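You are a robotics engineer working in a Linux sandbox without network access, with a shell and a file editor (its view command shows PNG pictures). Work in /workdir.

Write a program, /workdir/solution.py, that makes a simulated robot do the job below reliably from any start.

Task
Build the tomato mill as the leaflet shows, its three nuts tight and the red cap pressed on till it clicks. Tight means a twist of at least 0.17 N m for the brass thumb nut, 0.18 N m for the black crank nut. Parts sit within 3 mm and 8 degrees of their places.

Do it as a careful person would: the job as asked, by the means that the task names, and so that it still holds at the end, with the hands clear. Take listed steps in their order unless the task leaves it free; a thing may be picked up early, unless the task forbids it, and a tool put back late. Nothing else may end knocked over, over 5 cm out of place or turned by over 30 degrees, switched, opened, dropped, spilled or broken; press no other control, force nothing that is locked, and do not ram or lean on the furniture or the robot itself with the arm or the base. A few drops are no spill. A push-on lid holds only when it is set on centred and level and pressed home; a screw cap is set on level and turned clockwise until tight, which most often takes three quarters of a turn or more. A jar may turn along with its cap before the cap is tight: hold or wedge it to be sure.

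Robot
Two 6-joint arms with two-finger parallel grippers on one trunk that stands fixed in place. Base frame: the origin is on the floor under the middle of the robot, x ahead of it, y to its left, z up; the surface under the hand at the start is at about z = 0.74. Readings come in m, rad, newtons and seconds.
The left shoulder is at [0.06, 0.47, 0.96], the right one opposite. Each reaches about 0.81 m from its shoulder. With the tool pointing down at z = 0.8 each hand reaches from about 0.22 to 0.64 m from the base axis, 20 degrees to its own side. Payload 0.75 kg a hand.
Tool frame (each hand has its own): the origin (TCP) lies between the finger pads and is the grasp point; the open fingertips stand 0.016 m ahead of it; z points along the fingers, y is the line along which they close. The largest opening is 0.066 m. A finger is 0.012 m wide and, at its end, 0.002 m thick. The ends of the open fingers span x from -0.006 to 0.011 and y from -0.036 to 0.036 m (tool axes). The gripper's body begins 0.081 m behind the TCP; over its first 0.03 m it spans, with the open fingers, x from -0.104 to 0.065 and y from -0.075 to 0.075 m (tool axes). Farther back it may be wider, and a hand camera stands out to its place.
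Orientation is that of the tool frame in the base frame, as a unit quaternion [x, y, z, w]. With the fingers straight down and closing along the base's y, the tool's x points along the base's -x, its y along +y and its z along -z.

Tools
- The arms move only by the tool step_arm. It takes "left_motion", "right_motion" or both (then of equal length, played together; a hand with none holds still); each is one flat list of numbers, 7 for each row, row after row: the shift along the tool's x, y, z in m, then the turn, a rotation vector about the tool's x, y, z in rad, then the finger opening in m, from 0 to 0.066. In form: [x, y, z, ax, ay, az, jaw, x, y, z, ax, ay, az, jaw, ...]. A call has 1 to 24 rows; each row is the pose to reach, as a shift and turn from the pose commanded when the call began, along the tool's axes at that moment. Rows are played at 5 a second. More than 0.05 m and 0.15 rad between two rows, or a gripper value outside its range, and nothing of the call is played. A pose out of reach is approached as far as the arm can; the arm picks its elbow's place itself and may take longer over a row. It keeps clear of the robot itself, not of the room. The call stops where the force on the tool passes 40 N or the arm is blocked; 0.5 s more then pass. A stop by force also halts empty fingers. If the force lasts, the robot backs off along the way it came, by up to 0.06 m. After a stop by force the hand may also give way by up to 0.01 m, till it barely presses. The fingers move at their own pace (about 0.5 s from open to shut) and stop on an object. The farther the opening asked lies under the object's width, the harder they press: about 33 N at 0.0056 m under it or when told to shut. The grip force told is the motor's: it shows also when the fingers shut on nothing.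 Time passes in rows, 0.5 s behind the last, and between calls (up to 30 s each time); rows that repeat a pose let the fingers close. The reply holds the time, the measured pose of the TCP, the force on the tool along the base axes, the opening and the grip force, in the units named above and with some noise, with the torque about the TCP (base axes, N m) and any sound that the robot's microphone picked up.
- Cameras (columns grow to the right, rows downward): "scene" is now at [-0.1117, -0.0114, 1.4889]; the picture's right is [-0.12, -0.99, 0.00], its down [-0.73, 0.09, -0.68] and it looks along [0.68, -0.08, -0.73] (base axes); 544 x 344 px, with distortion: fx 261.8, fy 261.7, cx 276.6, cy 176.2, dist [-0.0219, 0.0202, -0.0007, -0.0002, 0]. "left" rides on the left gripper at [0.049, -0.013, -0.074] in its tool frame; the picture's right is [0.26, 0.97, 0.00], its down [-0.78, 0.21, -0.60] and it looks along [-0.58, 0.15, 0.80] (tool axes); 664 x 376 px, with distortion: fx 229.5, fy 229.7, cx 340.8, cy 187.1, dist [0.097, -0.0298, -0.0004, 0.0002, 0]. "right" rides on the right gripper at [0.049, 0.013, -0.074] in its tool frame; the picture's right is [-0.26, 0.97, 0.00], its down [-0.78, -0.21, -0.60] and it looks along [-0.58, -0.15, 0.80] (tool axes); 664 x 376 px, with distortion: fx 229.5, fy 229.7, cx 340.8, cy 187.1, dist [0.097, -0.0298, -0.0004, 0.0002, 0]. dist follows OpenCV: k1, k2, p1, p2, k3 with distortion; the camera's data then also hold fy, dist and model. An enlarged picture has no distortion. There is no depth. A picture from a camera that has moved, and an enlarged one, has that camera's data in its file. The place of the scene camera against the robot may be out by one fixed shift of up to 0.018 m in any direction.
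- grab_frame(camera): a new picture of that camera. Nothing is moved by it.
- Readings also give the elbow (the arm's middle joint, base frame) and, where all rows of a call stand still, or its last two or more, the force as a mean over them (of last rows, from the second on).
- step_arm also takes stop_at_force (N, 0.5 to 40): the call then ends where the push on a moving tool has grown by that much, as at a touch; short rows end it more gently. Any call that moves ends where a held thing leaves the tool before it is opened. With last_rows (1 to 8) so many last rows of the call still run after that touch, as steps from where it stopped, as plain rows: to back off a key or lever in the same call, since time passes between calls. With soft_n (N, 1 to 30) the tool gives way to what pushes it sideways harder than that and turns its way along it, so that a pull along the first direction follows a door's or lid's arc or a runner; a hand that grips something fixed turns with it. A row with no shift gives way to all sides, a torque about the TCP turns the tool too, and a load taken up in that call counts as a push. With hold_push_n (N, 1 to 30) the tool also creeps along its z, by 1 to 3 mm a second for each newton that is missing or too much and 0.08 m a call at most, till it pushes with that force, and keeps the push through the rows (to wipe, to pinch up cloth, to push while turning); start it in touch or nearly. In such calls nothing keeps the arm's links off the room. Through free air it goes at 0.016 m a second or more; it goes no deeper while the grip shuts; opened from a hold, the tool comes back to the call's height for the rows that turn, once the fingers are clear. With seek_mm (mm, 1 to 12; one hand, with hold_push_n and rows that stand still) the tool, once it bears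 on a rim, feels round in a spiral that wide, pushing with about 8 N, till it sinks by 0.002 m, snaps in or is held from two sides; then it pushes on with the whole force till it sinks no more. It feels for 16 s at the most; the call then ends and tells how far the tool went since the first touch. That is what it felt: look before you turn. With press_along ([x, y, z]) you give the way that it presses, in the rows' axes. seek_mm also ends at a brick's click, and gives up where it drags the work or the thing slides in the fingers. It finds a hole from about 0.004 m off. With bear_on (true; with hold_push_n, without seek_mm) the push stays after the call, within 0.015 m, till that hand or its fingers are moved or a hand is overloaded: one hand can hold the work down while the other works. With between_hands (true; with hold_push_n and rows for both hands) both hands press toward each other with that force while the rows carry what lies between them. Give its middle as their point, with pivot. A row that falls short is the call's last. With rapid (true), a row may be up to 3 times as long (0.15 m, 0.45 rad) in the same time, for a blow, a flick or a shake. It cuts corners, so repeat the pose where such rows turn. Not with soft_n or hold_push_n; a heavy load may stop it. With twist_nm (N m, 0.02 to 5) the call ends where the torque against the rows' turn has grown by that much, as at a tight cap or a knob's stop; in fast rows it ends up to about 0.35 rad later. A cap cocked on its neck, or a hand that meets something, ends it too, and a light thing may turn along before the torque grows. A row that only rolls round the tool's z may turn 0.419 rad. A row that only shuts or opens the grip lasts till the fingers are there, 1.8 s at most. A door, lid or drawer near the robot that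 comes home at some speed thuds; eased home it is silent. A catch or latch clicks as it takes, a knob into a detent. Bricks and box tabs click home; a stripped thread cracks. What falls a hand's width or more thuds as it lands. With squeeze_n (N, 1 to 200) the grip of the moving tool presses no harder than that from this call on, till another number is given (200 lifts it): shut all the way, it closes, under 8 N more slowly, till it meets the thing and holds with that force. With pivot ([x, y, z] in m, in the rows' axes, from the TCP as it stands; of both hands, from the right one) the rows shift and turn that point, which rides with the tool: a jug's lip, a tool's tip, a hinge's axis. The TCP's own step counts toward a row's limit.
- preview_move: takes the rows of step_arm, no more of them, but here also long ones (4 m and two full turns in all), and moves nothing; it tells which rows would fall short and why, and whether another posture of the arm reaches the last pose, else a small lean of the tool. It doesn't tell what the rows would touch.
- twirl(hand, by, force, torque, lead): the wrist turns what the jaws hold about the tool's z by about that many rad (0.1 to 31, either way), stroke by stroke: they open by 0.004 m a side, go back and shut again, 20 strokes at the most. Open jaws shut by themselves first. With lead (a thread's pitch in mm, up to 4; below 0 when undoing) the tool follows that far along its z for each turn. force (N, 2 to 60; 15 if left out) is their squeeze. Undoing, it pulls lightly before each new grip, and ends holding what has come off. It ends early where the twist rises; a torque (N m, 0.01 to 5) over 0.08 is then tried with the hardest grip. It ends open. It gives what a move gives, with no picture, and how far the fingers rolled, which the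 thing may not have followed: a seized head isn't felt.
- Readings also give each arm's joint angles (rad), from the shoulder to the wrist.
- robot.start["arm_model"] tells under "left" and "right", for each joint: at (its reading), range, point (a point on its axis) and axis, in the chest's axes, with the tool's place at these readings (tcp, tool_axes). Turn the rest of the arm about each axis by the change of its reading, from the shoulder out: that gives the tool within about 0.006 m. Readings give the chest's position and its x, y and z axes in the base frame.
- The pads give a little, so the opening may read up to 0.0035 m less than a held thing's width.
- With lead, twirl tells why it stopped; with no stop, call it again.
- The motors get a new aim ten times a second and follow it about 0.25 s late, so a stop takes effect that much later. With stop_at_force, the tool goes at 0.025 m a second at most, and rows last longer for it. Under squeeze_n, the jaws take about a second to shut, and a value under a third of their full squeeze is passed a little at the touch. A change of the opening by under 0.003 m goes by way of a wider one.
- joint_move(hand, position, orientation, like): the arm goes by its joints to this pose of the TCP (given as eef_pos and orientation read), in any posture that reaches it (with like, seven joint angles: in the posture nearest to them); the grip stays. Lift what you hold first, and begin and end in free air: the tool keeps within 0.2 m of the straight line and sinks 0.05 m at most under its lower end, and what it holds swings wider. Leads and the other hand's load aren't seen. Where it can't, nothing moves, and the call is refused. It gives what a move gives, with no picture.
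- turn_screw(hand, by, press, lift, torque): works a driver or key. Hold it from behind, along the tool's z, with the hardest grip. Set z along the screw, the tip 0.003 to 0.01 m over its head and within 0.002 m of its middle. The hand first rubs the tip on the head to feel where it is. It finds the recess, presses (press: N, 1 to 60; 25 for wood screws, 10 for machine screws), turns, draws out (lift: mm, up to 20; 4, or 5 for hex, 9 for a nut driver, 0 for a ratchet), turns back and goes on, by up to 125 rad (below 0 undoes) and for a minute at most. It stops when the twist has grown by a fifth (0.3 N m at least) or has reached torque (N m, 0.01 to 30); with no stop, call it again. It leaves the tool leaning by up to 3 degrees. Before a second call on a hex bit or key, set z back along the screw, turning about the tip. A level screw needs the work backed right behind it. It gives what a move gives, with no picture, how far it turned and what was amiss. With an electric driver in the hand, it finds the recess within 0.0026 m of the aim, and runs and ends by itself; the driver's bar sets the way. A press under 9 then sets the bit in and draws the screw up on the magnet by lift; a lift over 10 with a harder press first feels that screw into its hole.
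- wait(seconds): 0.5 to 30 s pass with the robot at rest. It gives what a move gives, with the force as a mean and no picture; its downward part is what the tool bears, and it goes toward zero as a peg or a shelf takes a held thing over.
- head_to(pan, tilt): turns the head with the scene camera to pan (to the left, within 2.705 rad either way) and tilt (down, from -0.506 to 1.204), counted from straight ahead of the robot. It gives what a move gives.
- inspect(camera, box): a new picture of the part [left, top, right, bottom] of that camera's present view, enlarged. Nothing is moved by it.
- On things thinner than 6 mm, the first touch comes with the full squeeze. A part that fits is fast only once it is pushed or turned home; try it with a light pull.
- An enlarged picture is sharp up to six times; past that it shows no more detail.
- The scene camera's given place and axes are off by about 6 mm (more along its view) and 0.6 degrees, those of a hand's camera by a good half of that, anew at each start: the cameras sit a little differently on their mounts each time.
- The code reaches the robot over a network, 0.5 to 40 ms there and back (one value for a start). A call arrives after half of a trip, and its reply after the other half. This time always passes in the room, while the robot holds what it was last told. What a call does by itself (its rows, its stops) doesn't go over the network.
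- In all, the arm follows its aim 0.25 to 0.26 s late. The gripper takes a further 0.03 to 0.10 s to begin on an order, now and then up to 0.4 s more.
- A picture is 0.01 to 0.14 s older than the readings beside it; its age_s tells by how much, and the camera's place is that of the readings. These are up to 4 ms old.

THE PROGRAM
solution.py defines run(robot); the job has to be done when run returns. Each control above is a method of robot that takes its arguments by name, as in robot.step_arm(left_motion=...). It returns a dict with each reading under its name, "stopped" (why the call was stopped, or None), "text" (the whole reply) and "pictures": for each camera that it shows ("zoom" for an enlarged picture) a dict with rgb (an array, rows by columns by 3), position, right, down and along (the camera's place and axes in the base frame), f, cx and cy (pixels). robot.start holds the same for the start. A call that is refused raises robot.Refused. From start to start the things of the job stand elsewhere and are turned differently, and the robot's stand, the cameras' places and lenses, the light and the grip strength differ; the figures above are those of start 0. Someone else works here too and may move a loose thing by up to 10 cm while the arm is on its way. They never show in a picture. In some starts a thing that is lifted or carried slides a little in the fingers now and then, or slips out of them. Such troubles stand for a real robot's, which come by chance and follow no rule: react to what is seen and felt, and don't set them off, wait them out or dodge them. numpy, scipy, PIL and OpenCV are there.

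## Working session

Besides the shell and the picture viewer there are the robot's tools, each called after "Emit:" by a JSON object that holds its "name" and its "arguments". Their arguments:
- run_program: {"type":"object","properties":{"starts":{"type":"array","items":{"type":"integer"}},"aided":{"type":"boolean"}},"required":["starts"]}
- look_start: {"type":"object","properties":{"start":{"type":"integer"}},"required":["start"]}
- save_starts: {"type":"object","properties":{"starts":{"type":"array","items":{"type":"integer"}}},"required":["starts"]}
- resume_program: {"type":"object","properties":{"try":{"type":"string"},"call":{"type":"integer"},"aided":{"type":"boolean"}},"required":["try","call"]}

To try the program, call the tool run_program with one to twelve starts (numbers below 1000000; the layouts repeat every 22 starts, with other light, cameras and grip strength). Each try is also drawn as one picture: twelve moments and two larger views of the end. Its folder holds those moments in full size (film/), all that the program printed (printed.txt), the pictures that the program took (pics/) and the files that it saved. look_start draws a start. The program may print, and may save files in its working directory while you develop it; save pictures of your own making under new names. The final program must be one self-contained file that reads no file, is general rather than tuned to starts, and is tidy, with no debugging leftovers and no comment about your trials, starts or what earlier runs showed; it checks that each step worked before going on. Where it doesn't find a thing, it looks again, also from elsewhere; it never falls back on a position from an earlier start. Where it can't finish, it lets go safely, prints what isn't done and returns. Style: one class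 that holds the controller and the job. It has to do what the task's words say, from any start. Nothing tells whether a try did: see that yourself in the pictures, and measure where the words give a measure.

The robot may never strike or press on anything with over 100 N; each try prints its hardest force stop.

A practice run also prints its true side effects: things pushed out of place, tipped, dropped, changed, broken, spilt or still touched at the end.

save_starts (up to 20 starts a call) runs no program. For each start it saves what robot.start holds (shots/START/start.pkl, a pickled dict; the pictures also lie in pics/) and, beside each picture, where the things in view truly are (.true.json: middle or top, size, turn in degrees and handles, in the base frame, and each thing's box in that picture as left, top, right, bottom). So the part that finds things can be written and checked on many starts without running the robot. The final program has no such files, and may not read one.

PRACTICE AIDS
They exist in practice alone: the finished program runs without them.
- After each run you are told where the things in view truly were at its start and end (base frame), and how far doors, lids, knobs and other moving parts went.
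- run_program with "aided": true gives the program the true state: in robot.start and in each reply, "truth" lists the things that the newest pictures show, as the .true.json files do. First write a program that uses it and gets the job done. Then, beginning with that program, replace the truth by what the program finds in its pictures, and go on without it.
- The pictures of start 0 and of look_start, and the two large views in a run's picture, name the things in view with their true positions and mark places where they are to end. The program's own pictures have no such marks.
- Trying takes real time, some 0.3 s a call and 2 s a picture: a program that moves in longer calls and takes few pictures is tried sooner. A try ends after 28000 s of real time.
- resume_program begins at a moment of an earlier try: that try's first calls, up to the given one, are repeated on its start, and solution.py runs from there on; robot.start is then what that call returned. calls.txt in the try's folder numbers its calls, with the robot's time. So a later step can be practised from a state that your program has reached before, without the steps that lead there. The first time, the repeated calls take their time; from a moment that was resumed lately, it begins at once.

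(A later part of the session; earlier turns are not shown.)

```bash
cd /workdir; cat src/f_*.py src/g_*.py
```

```text
# ---------------------------------------------------------------- finding things on the table

def ground(picture, stride=1):
    """The point of the table's plane behind each pixel."""
    v, u = np.indices(picture.size[::-1])[:, ::stride, ::stride]
    return on_plane(picture, np.dstack([u, v]), TABLE)


def over_table(P):
    return np.all((P[..., :2] > TABLE_AREA[0]) & (P[..., :2] < TABLE_AREA[1]), axis=-1)


def covered(picture, bodies):
    """The pixels in and right beside the bodies."""
    P = ground(picture, 3)
    mask = np.zeros(P.shape[:2], bool)
    for shape, T in bodies:
        mask |= hidden(shape, apply(inv(T), P.reshape(-1, 3) - MM * Z), apply(inv(T), picture.eye[:3, 3]),
                       -MM).reshape(mask.shape)
    mask = cv2.dilate(mask.astype(np.uint8), np.ones((3, 3), np.uint8))
    return cv2.resize(mask, None, fx=3, fy=3, interpolation=cv2.INTER_NEAREST)[:picture.size[1], :picture.size[0]] > 0


def sort_colours(picture):
    """Gives a picture a mask for each colour, and one of the table's pixels that nothing known explains."""
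    picture.unexplained = over_table(ground(picture)) & ~covered(picture, picture.screens)
    log = np.log(cv2.GaussianBlur(picture.rgb.astype(np.float32), (0, 0), 1.0) + 8)
    log -= np.median(log[picture.unexplained], axis=0) if picture.unexplained.any() else 0
    tints = (log[..., 0] - log[..., 1], log[..., 2] - log[..., 1], log[..., 1])
    picture.colours = {name: np.all([(low < tint) & (tint < high) for tint, (low, high) in zip(tints, ranges)], axis=0)
                       for name, ranges in COLOURS.items()}


def patches(pictures, kind):
    """Places where a part's colour gathers, the strongest first."""
    found = []
    for picture in pictures:
        scale = picture.f / project(picture, on_plane(picture, picture.size / 2, TABLE))[1]
        mask = (picture.colours[kind.colour] & picture.unexplained).astype(np.float32)
        width = max(1.5, 0.22 * kind.radius * scale)
        density, around = (cv2.GaussianBlur(cv2.pyrDown(mask), (0, 0), k * width) for k in (1, 2.5))
        density -= around * (2.0 if kind.radius < 0.02 else 0.0)
        for v, u in np.argwhere((density > 0.025) & (density >= cv2.dilate(density, np.ones((5, 5), np.uint8)))):
            uv = 2.0 * np.array([u, v])
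            room = min(*uv, *(picture.size - uv)) / (kind.radius * scale + 10)
            found.append((density[v, u] * min(room, 1), picture, on_plane(picture, uv, TABLE + 0.015)))
    return sorted(found, key=lambda patch: -patch[0])


def sweep(picture, shape, kind, point, rest):
    """The best pose near a point, and its score, for a part that lies on the table in the given way."""
    period = kind.turn if rest[2, 2] > 0.99 else 2 * np.pi
    best = 0.0, None
    reach = int((0.6 * kind.radius + 0.5 * min(kind.height, 0.05) + 0.006) * picture.f / project(picture, point)[1])
    for yaw in np.arange(0, period, 0.12 if kind.radius > 0.1 else 0.2) if period else [0.0]:
        T = shift([*point[:2], TABLE]) @ spin(yaw) @ rest @ shift(-kind.middle * X)
        for score, by in slide(picture, [(shape, T)], min(reach, 120), picture.screens, 1):
            if score > best[0]:
                middle = np.r_[point[:2], TABLE + kind.height / 3]
                best = score, shift(on_plane(picture, project(picture, middle)[0] + by, middle[2]) - middle) @ T
    return best


def spot(pictures, name, rest=np.eye(4)):
    """Looks for a kind of part in colour-sorted pictures; gives its pose, the picture and a score, or None."""
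    shape, kind = SHAPES[name], KINDS[name]
    tried, best = [], None
    for _, picture, point in patches(pictures, kind):
        if len(tried) == 10 or any(norm(point - other) < 0.4 * kind.radius + 0.004 for other in tried):
            continue
        tried.append(point)
        T = sweep(picture, shape, kind, point, rest)[1]
        if T is None:
            continue
        for prior in spread(8, 8, 0.3, 0.3, 0.3, 6), spread(3, 3, 0.3, 0.3, 0.3, 3):
            T = max((nudged(T, np.r_[0, 0, 0, 0, 0, a]) for a in np.arange(-16, 17) * 0.035 if kind.turn or not a),
                    key=lambda turned: agreement(picture, [(shape, turned)], picture.screens))
            T = nudged(T, match(picture, [(shape, T)], T[:3, 3], prior, picture.screens, 1).move)
        score = agreement(picture, [(shape, T)], picture.screens)
        whole = len(outline(picture, [(shape, T)], margin=-1000)[0])
        score *= min(1.0, 1.3 * len(outline(picture, [(shape, T)], picture.screens)[0]) / max(whole, 1))
        if best is None or score > best[2]:
            best = T, picture, score
        if score > 0.5:
            break
    return best


def leaflet_block(picture):
    """The standing leaflet as an obstacle: a slab behind the lower edge of the white patch at the back."""
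    P = ground(picture)
    white = picture.colours['white'] & (P[..., 0] > 0.62) & (P[..., 0] < 1.1) & (np.abs(P[..., 1]) < 0.75)
    white = cv2.morphologyEx(white.astype(np.uint8), cv2.MORPH_CLOSE, np.ones((5, 5), np.uint8))
    count, labels, stats, _ = cv2.connectedComponentsWithStats(cv2.morphologyEx(white, cv2.MORPH_OPEN, np.ones((7, 7))))
    ends = np.array([[0.71, -0.7], [0.71, 0.7]])
    if count > 1:
        sheet = labels == 1 + stats[1:, cv2.CC_STAT_AREA].argmax()
        hull = cv2.convexHull(P[sheet][:, :2].astype(np.float32))[:, 0]
        hull = cv2.approxPolyDP(hull, 0.012, True)[:, 0]
        sides = [np.array(side) for side in zip(hull, np.roll(hull, 1, axis=0)) if abs(side[0][1] - side[1][1]) > 0.2]
        ends = min(sides, key=lambda side: side[:, 0].mean(), default=ends)
    along = unit(ends[1] - ends[0])
    ends = ends + np.outer([-0.02, 0.02], along)
    corners = np.vstack([ends - [0.005, 0], ends + [0.1, 0]]) / MM
    return block(np.vstack([at_height(corners, TABLE / MM), at_height(corners + [50, 0], TABLE / MM + 280)]))


# ---------------------------------------------------------------- the controller and the job

class Trouble(Exception):
    """A step did not go as it should."""


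class Astray(Trouble):
    """A part is not where it was thought to be."""

    def __init__(self, part, how):
        super().__init__('the %s %s' % (part.name, how))
        self.part = part


class MillBuilder:
    """Drives the arms, keeps the estimate of the scene, and builds the mill step by step."""

    def __init__(self, robot):
        self.robot = robot
        self.covariance = np.zeros((0, 0))
        self.head = SimpleNamespace(error=np.zeros(6), slot=self.new_slot(HEAD_DOUBT))
        self.arms = {hand: SimpleNamespace(
            q=None, aim=None, jaw=OPEN, opening=OPEN, force=None, twist=None, held=None,
            mount=camera_mount(hand), error=np.zeros(len(ARM_DOUBT)), slot=self.new_slot(ARM_DOUBT),
            looked_from=np.zeros(6), drive=DRIVE.copy(),
            drive_doubt=np.array([np.diag(row ** 2) for row in DRIVE_DOUBT]))
            for hand in SIDE}
        self.parts = {name: SimpleNamespace(
            name=name, kind=kind, shape=SHAPES[kind], pose=None, slot=self.new_slot(np.eye(6)),
            hand=None, in_hand=None, source=None, fitter=None, mounted=False, visited=[])
            for name, kind in PARTS.items()}
        self.furniture, self.overview, self.worker, self.sound = [DECK], None, 'right', ''
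        self.lenses, self.undone = robot.start['pictures'], [*SEATS, 'last turn of the crank']
        self.read(robot.start)
        for arm in self.arms.values():
            arm.aim = arm.q

    # ------------------------------------------------------------ the estimate

    def new_slot(self, doubt):
        first = len(self.covariance)
        self.covariance = np.pad(self.covariance, (0, len(doubt)))
        self.covariance[first:, first:] = doubt
        return slice(first, first + len(doubt))

    def forget(self, slot, doubt):
        self.covariance[slot], self.covariance[:, slot] = 0, 0
        self.covariance[slot, slot] = doubt

    def read(self, reply):
        """Takes in a reply's readings; the tool's pose is told more finely than the joint angles."""
        weights = np.array([6, 6, 6, 1, 1, 1.0])
        for hand, arm in self.arms.items():
            q = np.delete(np.array(reply[hand + '_joint angles']), 2)
            told = pose(Rotation.from_quat(reply[hand + '_orientation']).as_matrix(), reply[hand + '_eef_pos'])
            J = jacobian(hand, q) * weights[:, None]
            arm.q = q + np.linalg.solve(J.T @ J + np.eye(6), J.T @ (weights * twist(forward(hand, q), told)))
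            arm.opening, arm.force = reply[hand + '_opening'], np.array(reply[hand + '_contact_force'])
            arm.twist = -told[:3, 2] @ reply[hand + '_ft_torque']
        self.sound = reply.get('heard') or self.sound
        self.carry()
        return reply

    def carry(self):
        """Lets the held parts follow their hands."""
        for hand, arm in self.arms.items():
            if arm.held:
                arm.held.pose = self.tool(hand) @ arm.held.in_hand

    def loads(self, hand, q, push=np.zeros(3)):
        held = self.arms[hand].held
        return joint_loads(hand, q, -push - (KINDS[held.kind].weight * Z if held else 0))

    def tool(self, hand, q=None):
        """The true pose of the tool at the joint readings q, or as it stands."""
        arm = self.arms[hand]
        q = arm.q if q is None else q
        offsets, flex, base, tip, local = np.split(arm.error, ERROR_GROUPS)
        return nudged(shift(base) @ forward(hand, q + offsets + flex * self.loads(hand, q)) @ shift(tip), local)

    def joints(self, hand, T):
        """The joint readings at which the tool truly has the pose T; None if it cannot get there."""
        offsets, flex, base, tip, local = np.split(self.arms[hand].error, ERROR_GROUPS)
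        true = inverse(hand, shift(-base) @ nudged(T, -local) @ shift(-tip))
        if np.isnan(true).any():
            return None
        q = true - offsets - flex * self.loads(hand, true - offsets)
        q = true - offsets - flex * self.loads(hand, q)
        q[5] = wrap(q[5])
        return q if np.all((q > JOINT_LOW) & (q < JOINT_HIGH)) else None

    def snap(self, camera, point=None, radius=None):
        """A picture, of the whole view or enlarged about a point of the room."""
        native = self.lenses[camera]
        size = np.array(native['rgb'].shape[1::-1])
        middle, half = size / 2, size / 2
        if point is not None:
            seen = apply(inv(self.head.pose if camera == 'scene' else self.tool(camera) @ self.arms[camera].mount),
                         point)
            depth = max(seen[2], 0.03)
            slope = np.clip(seen[:2] / depth, -1.4, 1.4)
            slope *= 1 + native['dist'][0] * (slope @ slope) + native['dist'][1] * (slope @ slope) ** 2
            half = size / size[1] * np.clip(native['f'] * radius / depth, size[1] / 12, size[1] / 2)
            middle = np.clip(native['f'] * slope + [native['cx'], native['cy']], half, size - half)
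        box = [int(round(value)) for value in (*(middle - half), *(middle + half))]
        shot = self.robot.inspect(camera=camera, box=box)['pictures']['zoom']
        picture = make_picture(shot['rgb'], shot['f'], (shot['cx'], shot['cy']), None)
        picture.camera, picture.arms = camera, {hand: (arm.q, arm.opening) for hand, arm in self.arms.items()}
        if camera == 'scene':
            axes = Rotation.from_matrix(np.c_[shot['right'], shot['down'], shot['along']]).as_matrix()
            self.head.pose = picture.told = pose(axes, shot['position'])
        return self.placed(picture)

    def placed(self, picture):
        """Gives a picture its camera's pose and its screens as they are estimated now."""
        picture.screens = []
        for hand, (q, opening) in picture.arms.items():
            picture.screens.append((fingers(opening), self.tool(hand, q)))
            if hand == picture.camera:
                picture.eye = self.tool(hand, q) @ self.arms[hand].mount
            else:
                picture.screens.append((Shape(balls=[self.balls(hand, q, opening)[2 * len(FINGER_BALLS):]]), np.eye(4)))
        if picture.camera == 'scene':
            picture.eye = nudged(picture.told, self.head.error)
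        return picture

    def arm_columns(self, hand, q, pivot):
        """How each error of an arm moves its tool about the pivot."""
        # What the model of the arm leaves unexplained holds only near the posture in which it was seen.
        arm = self.arms[hand]
        local, kept = slice(arm.slot.stop - 6, arm.slot.stop), np.exp(-norm((q - arm.looked_from) * POSTURE_SCALE))
        arm.looked_from = q
        arm.error[-6:] *= kept
        self.covariance[local] *= kept
        self.covariance[:, local] *= kept
        self.covariance[local, local] += (1 - kept ** 2) * ARM_DOUBT[-6:, -6:]
        self.carry()
        T, J = self.tool(hand, q), jacobian(hand, q + arm.error[:6])
        return lever(T[:3, 3], pivot) @ np.c_[J, J * self.loads(hand, q), np.eye(6, 3), np.eye(6, 3) @ T[:3, :3], np.eye(6)]

    def sensitivity(self, picture, pivot, part=None):
        """How each error of the estimate moves a part, about the pivot, against a picture's camera.

        A held part's own error is a move about the pads, in the tool's axes."""
        H = np.zeros((6, len(self.covariance)))
        if part and part.hand:
            H[:, self.arms[part.hand].slot] = self.arm_columns(part.hand, picture.arms[part.hand][0], pivot)
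            T = self.tool(part.hand)
            H[:, part.slot] = lever(apply(T, PADS), pivot) @ np.kron(np.eye(2), T[:3, :3])
        elif part:
            H[:, part.slot] = lever(part.pose[:3, 3], pivot)
        if picture.camera == 'scene':
            H[:, self.head.slot] = -lever(picture.eye[:3, 3], pivot)
        else:
            H[:, self.arms[picture.camera].slot] -= self.arm_columns(picture.camera, picture.arms[picture.camera][0], pivot)
            self.placed(picture)
        return H

    def absorb(self, H, prior, found):
        """The Kalman update for a fit that was made with this prior."""
        gain = self.covariance @ H.T @ np.linalg.inv(prior)
        self.covariance -= gain @ (prior - np.linalg.inv(np.linalg.inv(prior) + found.information)) @ gain.T
        self.covariance = (self.covariance + self.covariance.T) / 2
        change = gain @ found.move
        for owner in (self.head, *self.arms.values()):
            owner.error += change[owner.slot]
        for part in self.parts.values():
            if part.hand:
                part.in_hand = nudged(part.in_hand, change[part.slot], PADS)
            elif part.pose is not None:
                part.pose = nudged(part.pose, change[part.slot])
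        self.carry()

    def lying(self):
        """The parts whose place is known and that no hand holds."""
        return [part for part in self.parts.values() if part.pose is not None and not part.hand]
```

```bash
cd /workdir; cat src/h_*.py
```

```text
    # ------------------------------------------------------------ looking

    def middle(self, part):
        return middle_of(part.kind, part.pose)

    def screens_for(self, picture, part):
        """The picture's screens and the parts that may stand between its camera and this part."""
        eye, found = picture.eye[:3, 3], list(picture.screens)
        for other in self.parts.values():
            if other is not part and other.pose is not None and gap_to_line(
                    self.middle(other), eye, self.middle(part)) < girth(part.kind) + girth(other.kind):
                found.append((other.shape, other.pose))
        return found

    def observe(self, picture, part, slips=(0,)):
        """Measures a part in a picture and refines the estimate; None if too little of it can show.

        slips: covariances, from the likeliest on, of what may have happened to the part unseen."""
        pivot = self.middle(part)
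        H = self.sensitivity(picture, pivot, part)
        bodies, screens = [(part.shape, part.pose)], self.screens_for(picture, part)
        prior, enough = H @ self.covariance @ H.T + SHAPE_DOUBT, 14
        if np.trace(prior[:3, :3]) > (2.5 * MM) ** 2 or len(slips) > 1:
            enough = np.clip(0.25 * len(outline(picture, bodies, margin=-2000)[0]), 10, 60)
        if len(outline(picture, bodies, screens)[0]) < enough:
            return None
        prior += depth_doubt(part.kind, pivot - picture.eye[:3, 3])
        priors = [prior + H[:, part.slot] @ (slip + np.zeros((6, 6))) @ H[:, part.slot].T for slip in slips]
        fits = [match(picture, bodies, pivot, prior, screens) for prior in priors]
        i = np.argmax([merit(*pair) for pair in zip(fits, priors)] - 0.03 * np.arange(len(fits)))
        if fits[i].share < LEAST_SHARE or surprise(fits[i], priors[i]) > 30:
            return False
        self.covariance[part.slot, part.slot] += slips[i]
        self.absorb(H, priors[i], fits[i])
        return True

    def observe_all(self, picture):
        for part in sorted(self.lying(), key=lambda part: -KINDS[part.kind].radius):
            self.observe(picture, part)

    def groups(self):
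        """The parts of the mill that may slide as one, and those that may turn as one, with their doubts."""
        mill = [part for part in self.lying() if part.mounted]
        turning = [part for part in mill if part.kind in ('rotor', 'crank', 'black', 'grip', 'cap')]
        return [(parts, doubt) for parts, doubt in ((mill, MILL_SLIP), (turning, CRANK_TURN)) if parts]

    def move_group(self, parts, move, doubt):
        """Notes a common move of parts, about the first one's origin, and the doubt about it."""
        origin, G = parts[0].pose[:3, 3], np.zeros((len(self.covariance), 6))
        for part in parts:
            part.pose = nudged(part.pose, move, origin)
            G[part.slot] = lever(origin, part.pose[:3, 3])
        self.covariance += G @ doubt @ G.T

    def jostle(self):
        """Allows for the little that a touch may have moved the mill and turned its crank."""
        for parts, doubt in self.groups():
            self.move_group(parts, np.zeros(6), doubt / 50)

    def track(self, picture, parts, doubt):
        """Lets a group of parts follow a larger move, if a picture shows that they have made one."""
        bodies, names = [(part.shape, part.pose) for part in parts], [part.name for part in parts]
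        screens = picture.screens + [(part.shape, part.pose) for part in self.parts.values()
                                     if part.name not in names and part.pose is not None and (part.hand or part.mounted)]
        seen = outline(picture, bodies, screens)[0]
        if len(seen) < 80:
            return
        pivot = seen.mean(axis=0)
        H = self.sensitivity(picture, pivot, parts[0])
        A, prior = H[:, parts[0].slot], H @ self.covariance @ H.T + 4 * SHAPE_DOUBT
        still, wide = merit(match(picture, bodies, pivot, prior, screens, 1), prior), prior + A @ doubt @ A.T
        if still < 0.72:
            moved = match(picture, bodies, pivot, wide, screens)
            if merit(moved, wide) > max(still + 0.08, LEAST_SHARE):
                self.move_group(parts, doubt @ A.T @ np.linalg.solve(wide, moved.move), doubt / 10)

    def observe_mill(self, picture):
        """Measures the parts of the mill; tells whether any of them showed."""
        for parts, doubt in self.groups():
            self.track(picture, parts, doubt)
        return any([self.observe(picture, part) for part in self.lying() if part.mounted])

    def lock_on(self, picture):
        """Matches all parts as one, for a camera whose place is known only roughly."""
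        pivot = on_plane(picture, picture.centre, TABLE)
        H = self.sensitivity(picture, pivot)
        prior, bodies = H @ self.covariance @ H.T + HEAD_DOUBT, [(part.shape, part.pose) for part in self.lying()]
        eye, fits = picture.eye, []
        for roll in (-0.09, -0.045, 0, 0.045, 0.09):
            turn = np.r_[0, 0, 0, roll * eye[:3, 2]]
            for score, by in slide(picture, [(shape, nudged(T, turn, pivot)) for shape, T in bodies], 90,
                                   picture.screens, 2):
                fits.append((score, turn + np.r_[eye[:3, :2] @ by * norm(pivot - eye[:3, 3]) / picture.f, 0, 0, 0]))
        fits = [fit([picture], bodies, pivot, prior, picture.screens, (20, 12, 8, 6, 4, 3), start)
                for _, start in sorted(fits, key=lambda pair: -pair[0])[:5]]
        found = max(fits, key=lambda found: found.share * found.count ** 0.3, default=None)
        if found and found.share > 0.3:
            blunt = np.linalg.inv(np.linalg.inv(found.information) + spread(3, 3, 3, 0.7, 0.7, 0.7))
            self.absorb(H, prior, found._replace(information=blunt))
            return True
        return False

    def find_mount(self, hand, pictures):
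        """Measures where a hand's camera sits against its fingers."""
        mount, bodies = camera_mount(hand), [(fingers(self.arms[hand].opening), np.eye(4))]
        for picture in pictures:
            picture.eye = mount
        prior, pivot = spread(3, 3, 3, 0.3, 0.3, 0.3), mount[:3, 3]
        starts = [np.r_[mount[:3, :3] @ np.r_[by * 0.09 / picture.f, depth], 0, 0, 0]
                  for picture in pictures[:3] for _, by in slide(picture, bodies, 25, count=1)
                  for depth in (-0.005, 0, 0.005)]
        best = max((fit(pictures, bodies, pivot, prior, (), (8, 6, 4, 3, 2), start) for start in starts),
                   key=lambda found: found.share)
        self.arms[hand].mount = inv(nudged(np.eye(4), best.move, pivot)) @ mount
        return best.share

    def tie(self, part, support, doubt):
        """Lets a part share the errors of the part that it sits on."""
        A = lever(support.pose[:3, 3], part.pose[:3, 3])
        self.covariance[part.slot] = A @ self.covariance[support.slot]
        self.covariance[:, part.slot] = self.covariance[:, support.slot] @ A.T
        self.covariance[part.slot, part.slot] += doubt

    def lay(self, part, T, doubt):
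        """Notes that a part stands on the table at about the pose T, give or take doubt (mm)."""
        part.pose = pose(rot_z(heading(T[:3, 0])), [*T[:2, 3], TABLE])
        self.forget(part.slot, spread(doubt, doubt, 0.2, 0.1, 0.1, min(doubt, 4) if KINDS[part.kind].turn else 0.1))

    def sorted_out(self, picture):
        """The picture sorted by colour, with the known parts struck out."""
        picture.screens += [(part.shape, part.pose) for part in self.lying()]
        sort_colours(picture)
        return picture

    def scan_table(self):
        """Enlarged head pictures that cover the table."""
        self.read(self.robot.head_to(pan=0.0, tilt=0.87))
        self.overview = self.snap('scene')
        return [self.sorted_out(self.snap('scene', np.array([0.47, y, TABLE]), 0.22)) for y in (0.36, 0.0, -0.38)]

    def discover(self, part, pictures):
        """Searches colour-sorted pictures for a part and takes it into the estimate."""
        found = spot(pictures, part.kind)
        if found is None or found[2] < LEAST_SCORE:
            return False
        self.lay(part, found[0], 30)
        for picture in pictures:
            picture.unexplained &= ~covered(picture, [(part.shape, part.pose)])
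        H = self.sensitivity(found[1], self.middle(part), part)
        self.absorb(H, H @ self.covariance @ H.T + SHAPE_DOUBT,
                    Fit(np.zeros(6), np.linalg.inv(spread(3, 3, 3, 2, 2, 2)), 1, 1))
        return True

    def survey(self):
        """Finds the parts with the head, then learns both arms' errors by looking at them from all over."""
        for hand in SIDE:
            self.follow(hand, [self.arms[hand].q, PARKED])
        tiles = self.scan_table()
        for part in sorted(self.parts.values(), key=lambda part: -KINDS[part.kind].radius):
            self.discover(part, tiles)
        pictures = []
        for hand, arm in self.arms.items():
            seen = []
            for place, *angles in SURVEY:
                self.follow(hand, [arm.q, self.joints(hand, pointing(hand, place * np.array([1, SIDE[hand], 1]), *angles))])
                seen.append(self.snap(hand))
            self.follow(hand, [arm.q, PARKED])
            self.find_mount(hand, seen)
            locked = 0
            for picture in (seen[i] for i in (6, 3, 4, 5, 2, 1, 0)):
                locked += locked < 3 and self.lock_on(self.placed(picture))
                if locked:
                    self.observe_all(picture)
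            pictures += seen
            self.loosen(hand)
        # A second pass, from the first one's result, is free of its errors of linearisation.
        for arm in self.arms.values():
            self.forget(arm.slot, np.diag(np.diag(ARM_DOUBT) * np.r_[[0.1] * 6, [1] * 18]))
        for part in self.lying():
            self.lay(part, part.pose, 3)
        for picture in pictures:
            self.observe_all(picture)
        sort_colours(self.placed(self.overview))
        self.furniture.append(leaflet_block(self.overview))

    def close_up(self, hand, part, margin=0.012):
        return self.snap(hand, self.middle(part), girth(part.kind) + margin)

    def look_at(self, hand, part, margin=0.012):
        """Measures a part in an enlarged picture of a hand's camera."""
        return self.observe(self.close_up(hand, part, margin), part)

    def search_views(self):
        """Pictures to search in: those of the head, then those of each hand from all over the table."""
        for hand in SIDE:
            self.park(hand)
        yield self.scan_table()
        for hand in SIDE:
            for place, *angles in SURVEY[1:]:
                self.travel(hand, pointing(hand, place * np.array([1, SIDE[hand], 1]), *angles))
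                yield [self.sorted_out(self.snap(hand))]
            self.park(hand)

    def regain(self, part):
        """Finds a part again, anywhere on the table; one that is not there may still be on the mill."""
        last, part.pose = part.pose, None
        if any(self.discover(part, pictures) for pictures in self.search_views()):
            part.mounted = False
        elif part.mounted:
            part.pose = last
        else:
            raise Trouble('the %s is nowhere to be seen' % part.name)
        if part.kind == 'stand' and last is not None:
            part.pose = max(part.pose @ spins(np.pi), key=lambda T: T[:3, 0] @ last[:3, 0])
            for other in self.lying():
                if other.mounted and other is not part:
                    other.pose = part.pose @ inv(last) @ other.pose
                    self.tie(other, part, spread(0.7, 0.7, 1, 0.5, 0.5, 1))
```

```bash
cd /workdir; cat src/i_*.py
```

```text
    # ------------------------------------------------------------ planning

    def balls(self, hand, q, opening, load=None):
        """Balls (x, y, z, radius) that cover an arm from the elbow on, and a load given in the tool's frame."""
        finger = FINGER_BALLS + [0, opening / 2, 0, 0]
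        balls = np.vstack([finger, finger * [1, -1, 1, 1], BODY_BALLS] + [load] * (load is not None))
        elbow, wrist = chain(hand, q)[2][2:4]
        return np.vstack([np.c_[apply(self.tool(hand, q), balls[:, :3]), balls[:, 3]],
                          np.c_[np.linspace(wrist, elbow, 7), np.full(7, 0.045)]])

    def obstacles(self, without=None, site=None):
        """Kind and pose of all parts but one; with a site, as they will be when that one's turn comes."""
        poses = {part.name: part.pose for part in self.parts.values() if part is not without and part.pose is not None}
        if site is not None:
            names = list(PARTS)
            poses.update({name: site @ shift(built_place(name)) for name in names[:names.index(without.name)]
                          if not self.parts[name].mounted})
        return [(PARTS[name], T) for name, T in poses.items()]

    def clearance(self, hand, path, opening, obstacles, load=None, other=None):
        """For each posture of a path, the gap between the arm and the room, the obstacles and other balls."""
        balls = np.array([self.balls(hand, q, opening, load) for q in path])
        P, r = balls[..., :3].reshape(-1, 3), balls[..., 3].ravel()
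        gap = np.min([distance(shape, P) for shape in self.furniture] + [P[:, 2] - TABLE], axis=0) - r
        for kind, T in obstacles:
            near = norm(P - middle_of(kind, T)) - r < girth(kind) + 0.04
            if near.any():
                gap[near] = np.minimum(gap[near], distance(SHAPES[kind], apply(inv(T), P[near])) - r[near])
        near = np.zeros(len(P), bool) if other is None else norm(P - other[-10, :3]) < 0.3
        if near.any():
            gap[near] = np.minimum(gap[near], (norm(P[near, None] - other[:, :3]) - other[:, 3]).min(axis=1) - r[near])
        return (gap * nimbleness(r)).reshape(len(path), -1).min(axis=1)

    def route(self, hand, goal):
        """The corners of a clear way through joint space from where the arm is to the goal."""
        arm = self.arms[hand]
        load, other = None, self.balls(OTHER[hand], self.arms[OTHER[hand]].q, self.arms[OTHER[hand]].opening)
        if arm.held:
            load = part_balls(arm.held.shape)
            load[:, :3] = apply(arm.held.in_hand, load[:, :3])

        def raised(q, k):
            return q + k * (RAISED - q) * [0, 1, 1, 1, 1, 0]

        random = np.random.default_rng(0)
        options = [[]] + [[raised(arm.q, a), raised(goal, b)] for a, b in product((0.3, 0.6, 1.0), repeat=2)]
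        options += [[raised(q, random.uniform(0, 1)) + random.normal(0, [0.15, 0.15, 0.15, 0.2, 0.3, 0.6])
                     for q in (arm.q, goal)] for _ in range(40)]
        best = np.inf, None
        for count, vias in enumerate(options):
            if best[0] < 0.2 + 0.03 * count:
                break
            corners = [arm.q] + [np.clip(q, JOINT_LOW, JOINT_HIGH) for q in vias] + [goal]
            path = [arm.q] + self.in_steps(hand, corners, 0.018)
            gaps = self.clearance(hand, path, arm.opening, self.obstacles(arm.held), load, other)
            steps = np.arange(len(path))
            wanted = np.minimum(0.03, np.minimum(gaps[0] + 0.003 * steps, gaps[-1] + 0.003 * steps[::-1]))
            cost = 0.003 * len(path) + np.sum((np.maximum(wanted - gaps, 0) / 0.012) ** 2)
            if cost < best[0] and np.all(gaps > np.minimum(wanted, 0.012) - 0.006):
                best = cost, corners
        if best[1] is None:
            raise Trouble('the %s arm finds no clear way' % hand)
        return best[1]

    def ease(self, hand, places, ways, height):
        """Postures and their cost for each place of a part and each of the grasps ways.

        The hand has to come from the stand-off and to hold the part at the given height above its place."""
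        T = places[..., None, :, :] @ np.array([grasp.pose for grasp in ways])
        T = np.stack([T, backed(T), shift(height * Z) @ T], axis=-3)
        offsets, flex, base, tip, _ = np.split(self.arms[hand].error, ERROR_GROUPS)
        paths = inverse(hand, shift(-base) @ T @ shift(-tip)) - offsets - flex * joint_loads(hand, RAISED)
        return paths, posture_cost(paths).max(axis=-1)

    def crowding(self, hand, path, opening, obstacles, kind, T):
        """The cost of the room that a hand lacks along a path that begins at a part with the pose T."""
        gap = self.clearance(hand, path[:1], opening, [(kind, T)] + obstacles)[0]
        if gap > 0.003:
            gap = min(gap, self.clearance(hand, path[1:], opening, obstacles).min())
        return np.interp(gap, (0.003, 0.005, 0.007, 0.015), (12, 8, 1, 0)) if gap > 0.003 else np.inf

    def best_place(self, hand, grasp, kind, places, paths, costs, obstacles):
        """The cost and the pose of that one of a part's like poses at which a grasp works best."""
        least, place = np.inf, None
        for i in np.argsort(costs):
            if costs[i] < least - 0.1:
                cost = costs[i] + self.crowding(hand, paths[i], grasp.opening, obstacles, kind, places[i])
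                least, place = (cost, places[i]) if cost < least else (least, place)
        return least, place

    def fitters(self, part):
        """The hands that may mount a part: one of them has to hold the crank against the black nut."""
        return [self.worker] if part.kind == 'black' else list(SIDE)

    def transfer(self, part, source, target, final, obstacles):
        """The best way for one hand to carry a part to a place on the table or, if final, in the mill; or None."""
        ways, period = [grasp for grasp in grasps(part.kind) if grasp.final or not final], KINDS[part.kind].turn
        ends, options, best = (source @ spins(period), target @ spins(period * final)), [], None
        for hand in self.fitters(part) if final else SIDE:
            eased = (self.ease(hand, ends[0], ways, LIFT),
                     self.ease(hand, ends[1], ways, SEATS[part.name].clear * MM if final else LIFT))
            options += [(grasp.cost + sum(cost[:, i].min() for _, cost in eased), hand, grasp,
                         [(paths[:, i], cost[:, i]) for paths, cost in eased]) for i, grasp in enumerate(ways)]
        for hope, hand, grasp, eased in sorted(options, key=lambda option: option[0]):
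            if hope >= (best.cost - 0.2 if best else np.inf):
                break
            second, end = self.best_place(hand, grasp, part.kind, ends[1], *eased[1], obstacles)
            if end is not None:
                first, start = self.best_place(hand, grasp, part.kind, ends[0], *eased[0], obstacles)
                if grasp.cost + first + second < (best.cost if best else np.inf):
                    best = Transfer(grasp.cost + first + second, hand,
                                    grasp._replace(pose=inv(source) @ start @ grasp.pose),
                                    inv(target) @ end @ inv(start) @ source)
        return best

    def gap_to(self, part, a, b):
        """How far a part's footprint lies from the stretches between the points a and b."""
        points = np.linspace(*spine(part.kind, part.pose), 7)
        return np.min([gap_to_line(p, a, b) for p in points], axis=0) - KINDS[part.kind].half_width

    def stand_sweep(self, goals):
        """The stand's spine at some moments of its way to one or many goals."""
        now = self.parts['stand'].pose
        return [spine('stand', now + t * (goals - now)) for t in np.linspace(0, 1, 5)]

    def in_the_way(self, part, goals):
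        """Whether a part lies where the stand has to pass, or too near its goal to be taken from there."""
        sweep = self.stand_sweep(goals)
        gaps = [self.gap_to(part, a, b) - KINDS['stand'].half_width for a, b in sweep]
        moves = norm(sweep[0][0] - sweep[-1][0]) + norm(sweep[0][1] - sweep[-1][1]) > 0.012
        return moves & (np.min(gaps, axis=0) < 0.012)

    def choose_site(self):
        """The pose for the stand, within the arms' reach from above, that takes the least work to get to."""
        now = self.parts['stand'].pose
        sites = np.array([shift([x, y, 0]) @ now @ spin(a) for x in np.arange(-26, 9) * 0.01
                          for y in np.arange(-30, 31) * 0.01 for a in np.arange(-10, 11) * 0.1])
        sites = sites[(workability(sites) > 0.016) & (np.min(spine('stand', sites), axis=0)[:, 0] > 0.27)]
        work = sum(norm((sites - now) @ [s * STUD * MM, 0, 0, 1]) for s in (1, -1)) / 0.1
        moves = {}
        for part, name in product(self.lying(), SEATS):
            if name == part.name or part.kind == PARTS[name] == 'brass':
                gain = HAND * np.sin(min(0.6, max(grasp.tilt for grasp in grasps(part.kind) if grasp.final)))
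                need = []
                for hand in SIDE:
                    serves = norm((sites @ np.r_[built_place(name), 1] - np.r_[shoulder(hand), 1])[:, :2]) < 0.54 + gain
                    far = norm((part.pose[:3, 3] - shoulder(hand))[:2])
                    need.append(np.where(serves, (far > 0.575 + gain) + 2.5 * (far > 0.72), 9))
                moves[part.name, name] = np.maximum(np.min(need, axis=0), self.in_the_way(part, sites))
        first, second = (name for name in SEATS if PARTS[name] == 'brass')
        work += sum(count for (name, _), count in moves.items() if PARTS[name] != 'brass')
        work += np.minimum(moves[first, first] + moves[second, second], moves[first, second] + moves[second, first])
        return sites[work.argmin()]

    def mounting(self, part, source, site):
        """The best way to mount a part from a pose on the table, once its turn has come; or None."""
        goal = self.seat(part) if self.parts[SEATS[part.name].support].mounted else site @ shift(built_place(part.name))
        return self.transfer(part, source, goal, True, self.obstacles(part, site))

    def free_spots(self, part):
        """Places on the table that have room for a part, however it is turned, and the room to spare."""
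        radius = KINDS[part.kind].radius + KINDS[part.kind].middle
        spots = np.array([shift([x, y, TABLE]) for x in np.arange(0.215 + radius, 0.62, 0.025)
                          for y in np.arange(-0.6, 0.57, 0.025)])
        room = np.min([distance(shape, spots[:, :3, 3] + 0.01 * Z) for shape in self.furniture]
                      + [gap_to_line(spots[:, :2, 3], *spine(other.kind, other.pose)) - KINDS[other.kind].half_width
                         for other in self.lying() if other is not part], axis=0) - radius
        return spots[room > 0.012], room[room > 0.012]

    def choose_rest(self, hand):
        """A place on the table, best the one it came from, where a part can be stood as it is held."""
        part = self.arms[hand].held
        places = np.vstack([part.source[None], *(self.free_spots(part)[0][:, None] @ spins(np.pi / 4))])
        places = places[places[:, 2, 3] < TABLE + 0.005]
        grasp = Grasp(inv(part.in_hand), 0, self.arms[hand].opening + 0.018, 0, False, 0)
        paths, costs = self.ease(hand, places, [grasp], LIFT)
        costs = costs[:, 0] + 10 * norm((places - part.source)[:, :2, 3])
        place = self.best_place(hand, grasp, part.kind, places, paths[:, 0], costs, self.obstacles(part))[1]
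        if place is None:
            raise Trouble('there is no place to put the %s down' % part.name)
        return place

    def choose_spot(self, part, site):
        """A move to a free place on the table, from which the part can be mounted or at least passed on."""
        kind, seat = KINDS[part.kind], SEATS[part.name]
        radius, (spots, room) = kind.radius + kind.middle, self.free_spots(part)
        new = np.min([norm(spots[:, :2, 3] - p[:2]) for p in [part.pose[:3, 3]] + part.visited], axis=0) > 0.037
        spots, room = spots[new], room[new]
        swept = np.min([gap_to_line(spots[:, :2, 3], a, b) for a, b in self.stand_sweep(site)], axis=0)
        swept = swept < KINDS['stand'].half_width + radius + 0.02
        ways, seats = grasps(part.kind), site @ shift(built_place(part.name)) @ spins(kind.turn)
        now, later = self.obstacles(part), self.obstacles(part, site)
        give, take, detour = [], [], []
        for hand in SIDE:
            there = self.ease(hand, spots[:, None] @ spins(np.pi / 4), ways, LIFT)[1].min(axis=1)
            there += [grasp.cost for grasp in ways]
            give.append((there + self.ease(hand, part.pose @ spins(kind.turn), ways, LIFT)[1].min(axis=0)).min(axis=1))
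            paths, costs = self.ease(hand, seats, ways, seat.clear * MM)
            mount = [self.best_place(hand, grasp, part.kind, seats, paths[:, i], costs[:, i], later)[0]
                     if grasp.final and hand in self.fitters(part) else np.inf for i, grasp in enumerate(ways)]
            take.append((there + mount).min(axis=1) + np.where(swept, np.inf, 0))
            detour.append(10 + min(mount) + np.minimum(3 * there.min(axis=1), 10)
                          + 10 * norm(spots[:, :2, 3] - shoulder(hand)[:2]))
        detour = np.min(detour, axis=0)
        extra = 2 * np.maximum(0, 1 - room / 0.04) + 2 * norm(spots[:, :2, 3] - part.pose[:2, 3])
        hope = np.min(give, axis=0) + np.minimum(np.min(take, axis=0), detour) + extra
        best, tried = (np.inf, None, None), []
        for i in np.argsort(hope):
            if hope[i] + 0.3 * len(tried) >= best[0] or len(tried) == 30:
                break
            if all(norm(spots[i, :3, 3] - other) > 0.03 for other in tried):
                tried.append(spots[i, :3, 3])
                first = self.transfer(part, part.pose, spots[i], False, now)
                if first:
                    second = not swept[i] and self.mounting(part, spots[i] @ first.turn, site)
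                    cost = first.cost + (second.cost if second else detour[i]) + extra[i]
                    best = (cost, first, spots[i] @ first.turn) if cost < best[0] else best
        return best

    def choose_drag(self, site):
        """The best next pull on one of the stand's posts toward a site: hand, grasp and the shift."""
        stand, best = self.parts['stand'], (np.inf, None)
        for s in (1, -1):
            post = shift([s * STUD * MM, 0, 0])
            left = ((site - stand.pose) @ post)[:3, 3]
            by = left * min(1.0, 0.1 / (norm(left) + 1e-9))
            ways = [Grasp(post @ pinch((0, 0, height), azimuth, tilt, depth=10), 0.0148, 0.036, tilt, False,
                          (height - 45) / 50 + (tilt - 0.75) ** 2)
                    for height in (50, 75) for azimuth in np.arange(24) * np.pi / 12 for tilt in (0.65, 0.8, 0.95)]
            places = np.array([shift(t * by) @ stand.pose for t in (0, 0.33, 0.67, 1.1)])
            for hand in SIDE:
                paths, costs = self.ease(hand, places, ways, 0)
                costs = costs.max(axis=0) + [grasp.cost for grasp in ways] - 8 * norm(left) / max(
                    norm((site - stand.pose) @ [k * STUD * MM, 0, 0, 1]) for k in (1, -1))
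                for i in np.argsort(costs):
                    if costs[i] < best[0]:
                        cost = costs[i] + self.crowding(hand, np.vstack(paths[:, i, :2]), ways[i].opening,
                                                        self.obstacles(stand), 'stand', stand.pose)
                        best = (cost, (hand, ways[i], by)) if cost < best[0] else best
        if best[1] is None:
            raise Trouble('no hand can pull the stand')
        return best[1]

    def swept(self, hand, q):
        """An arm's balls for each of the rolls through which it can turn a nut."""
        return np.array([self.balls(hand, np.r_[q[:5], SIDE[hand] * roll], NUT_OPENING) for roll in ROLLS])

    def choose_hold(self, worker, q):
        """A grasp on the crank's pin for the other hand, and the rolls that it leaves to the worker at q."""
        hand, crank, swept = OTHER[worker], self.parts['crank'], self.swept(worker, q)
        ways = [Grasp(pinch((PIN, 0, 28), azimuth, tilt, depth=10) @ spin(flip), 0.0089, 0.028, tilt, False, 0)
                for azimuth, tilt, flip in product(np.arange(36) * np.pi / 18, np.arange(0.8, 1.6, 0.12), (0, np.pi))]
        paths, costs = self.ease(hand, crank.pose, ways, 0)
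        best = np.inf, None
        for i in np.argsort(costs):
            if costs[i] + 3 >= best[0]:
                break
            balls = np.vstack([self.balls(hand, posture, ways[i].opening) for posture in paths[i, :2]])
            gaps = (norm(swept[:, :, None, :3] - balls[:, :3]) - swept[..., 3:] - balls[:, 3]).min(axis=(1, 2))
            blocked = np.r_[-1, np.flatnonzero(gaps < 0.014), len(ROLLS)]
            k = np.diff(blocked).argmax()
            free = ROLLS[blocked[k] + 1:blocked[k + 1]]
            if len(free) > 5:
                cost = costs[i] + 16 / np.ptp(free) + self.crowding(
                    hand, paths[i, :2], ways[i].opening, self.obstacles(crank), 'crank', crank.pose)
                best = (cost, (ways[i], free[[0, -1]])) if cost < best[0] else best
        return best[1]

    def choose_lookout(self, hand, part):
        """A posture from which a free hand's camera sees a part on the mill from the side."""
        worker, sight = OTHER[hand], unit(np.array([-0.42, -0.11 * SIDE[hand], 0.9]))
        aimed = pose(rot(unit(np.cross(sight, Z)) * angle(sight, Z))) @ shift(-self.arms[hand].mount[:3, 3])
        ways = list(product(np.arange(24) * np.pi / 12, (0.3, 0.45, 0.6), (0.25, 0.3, 0.35, 0.42)))
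        focus = self.seat(part)[:3, 3] + [0, 0, SEATS[part.name].entry * MM + KINDS[part.kind].height / 2 - 0.02]
        eyes = np.array([shift(focus) @ pose(rot_z(bearing) @ rot_y(np.pi / 2 + dip)) @ shift(-far * Z)
                         for bearing, dip, far in ways])
        postures = inverse(hand, eyes[:, None] @ spins(np.pi / 6) @ aimed)
        costs = posture_cost(postures) + np.array([[3 * dip + 10 * far] for _, dip, far in ways])
        other = self.balls(worker, self.arms[worker].q, OPEN)
        if part.kind == 'brass':
            other = np.vstack([*self.swept(worker, self.arms[worker].q)[::2, 2 * len(FINGER_BALLS):], other])
        best = np.inf, self.arms[hand].q
        for i in np.argsort(costs.min(axis=1)):
            q, cost = postures[i, costs[i].argmin()], costs[i].min()
            if cost < best[0] and self.clearance(hand, [q], OPEN, self.obstacles(), other=other)[0] > 0.05:
                view = self.placed(SimpleNamespace(camera=worker, arms={worker: (self.arms[worker].q, self.arms[worker].opening)},
                                                   f=400, centre=np.zeros(2), size=np.zeros(2)))
                view.eye = eyes[i]
                shown, whole = (len(outline(view, [(part.shape, part.pose)], screens, margin=-2000)[0])
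                                for screens in (self.screens_for(view, part), []))
                cost += 6 * (1 - shown / max(whole, 1))
                best = (cost, q) if cost < best[0] else best
        return best[1]
```

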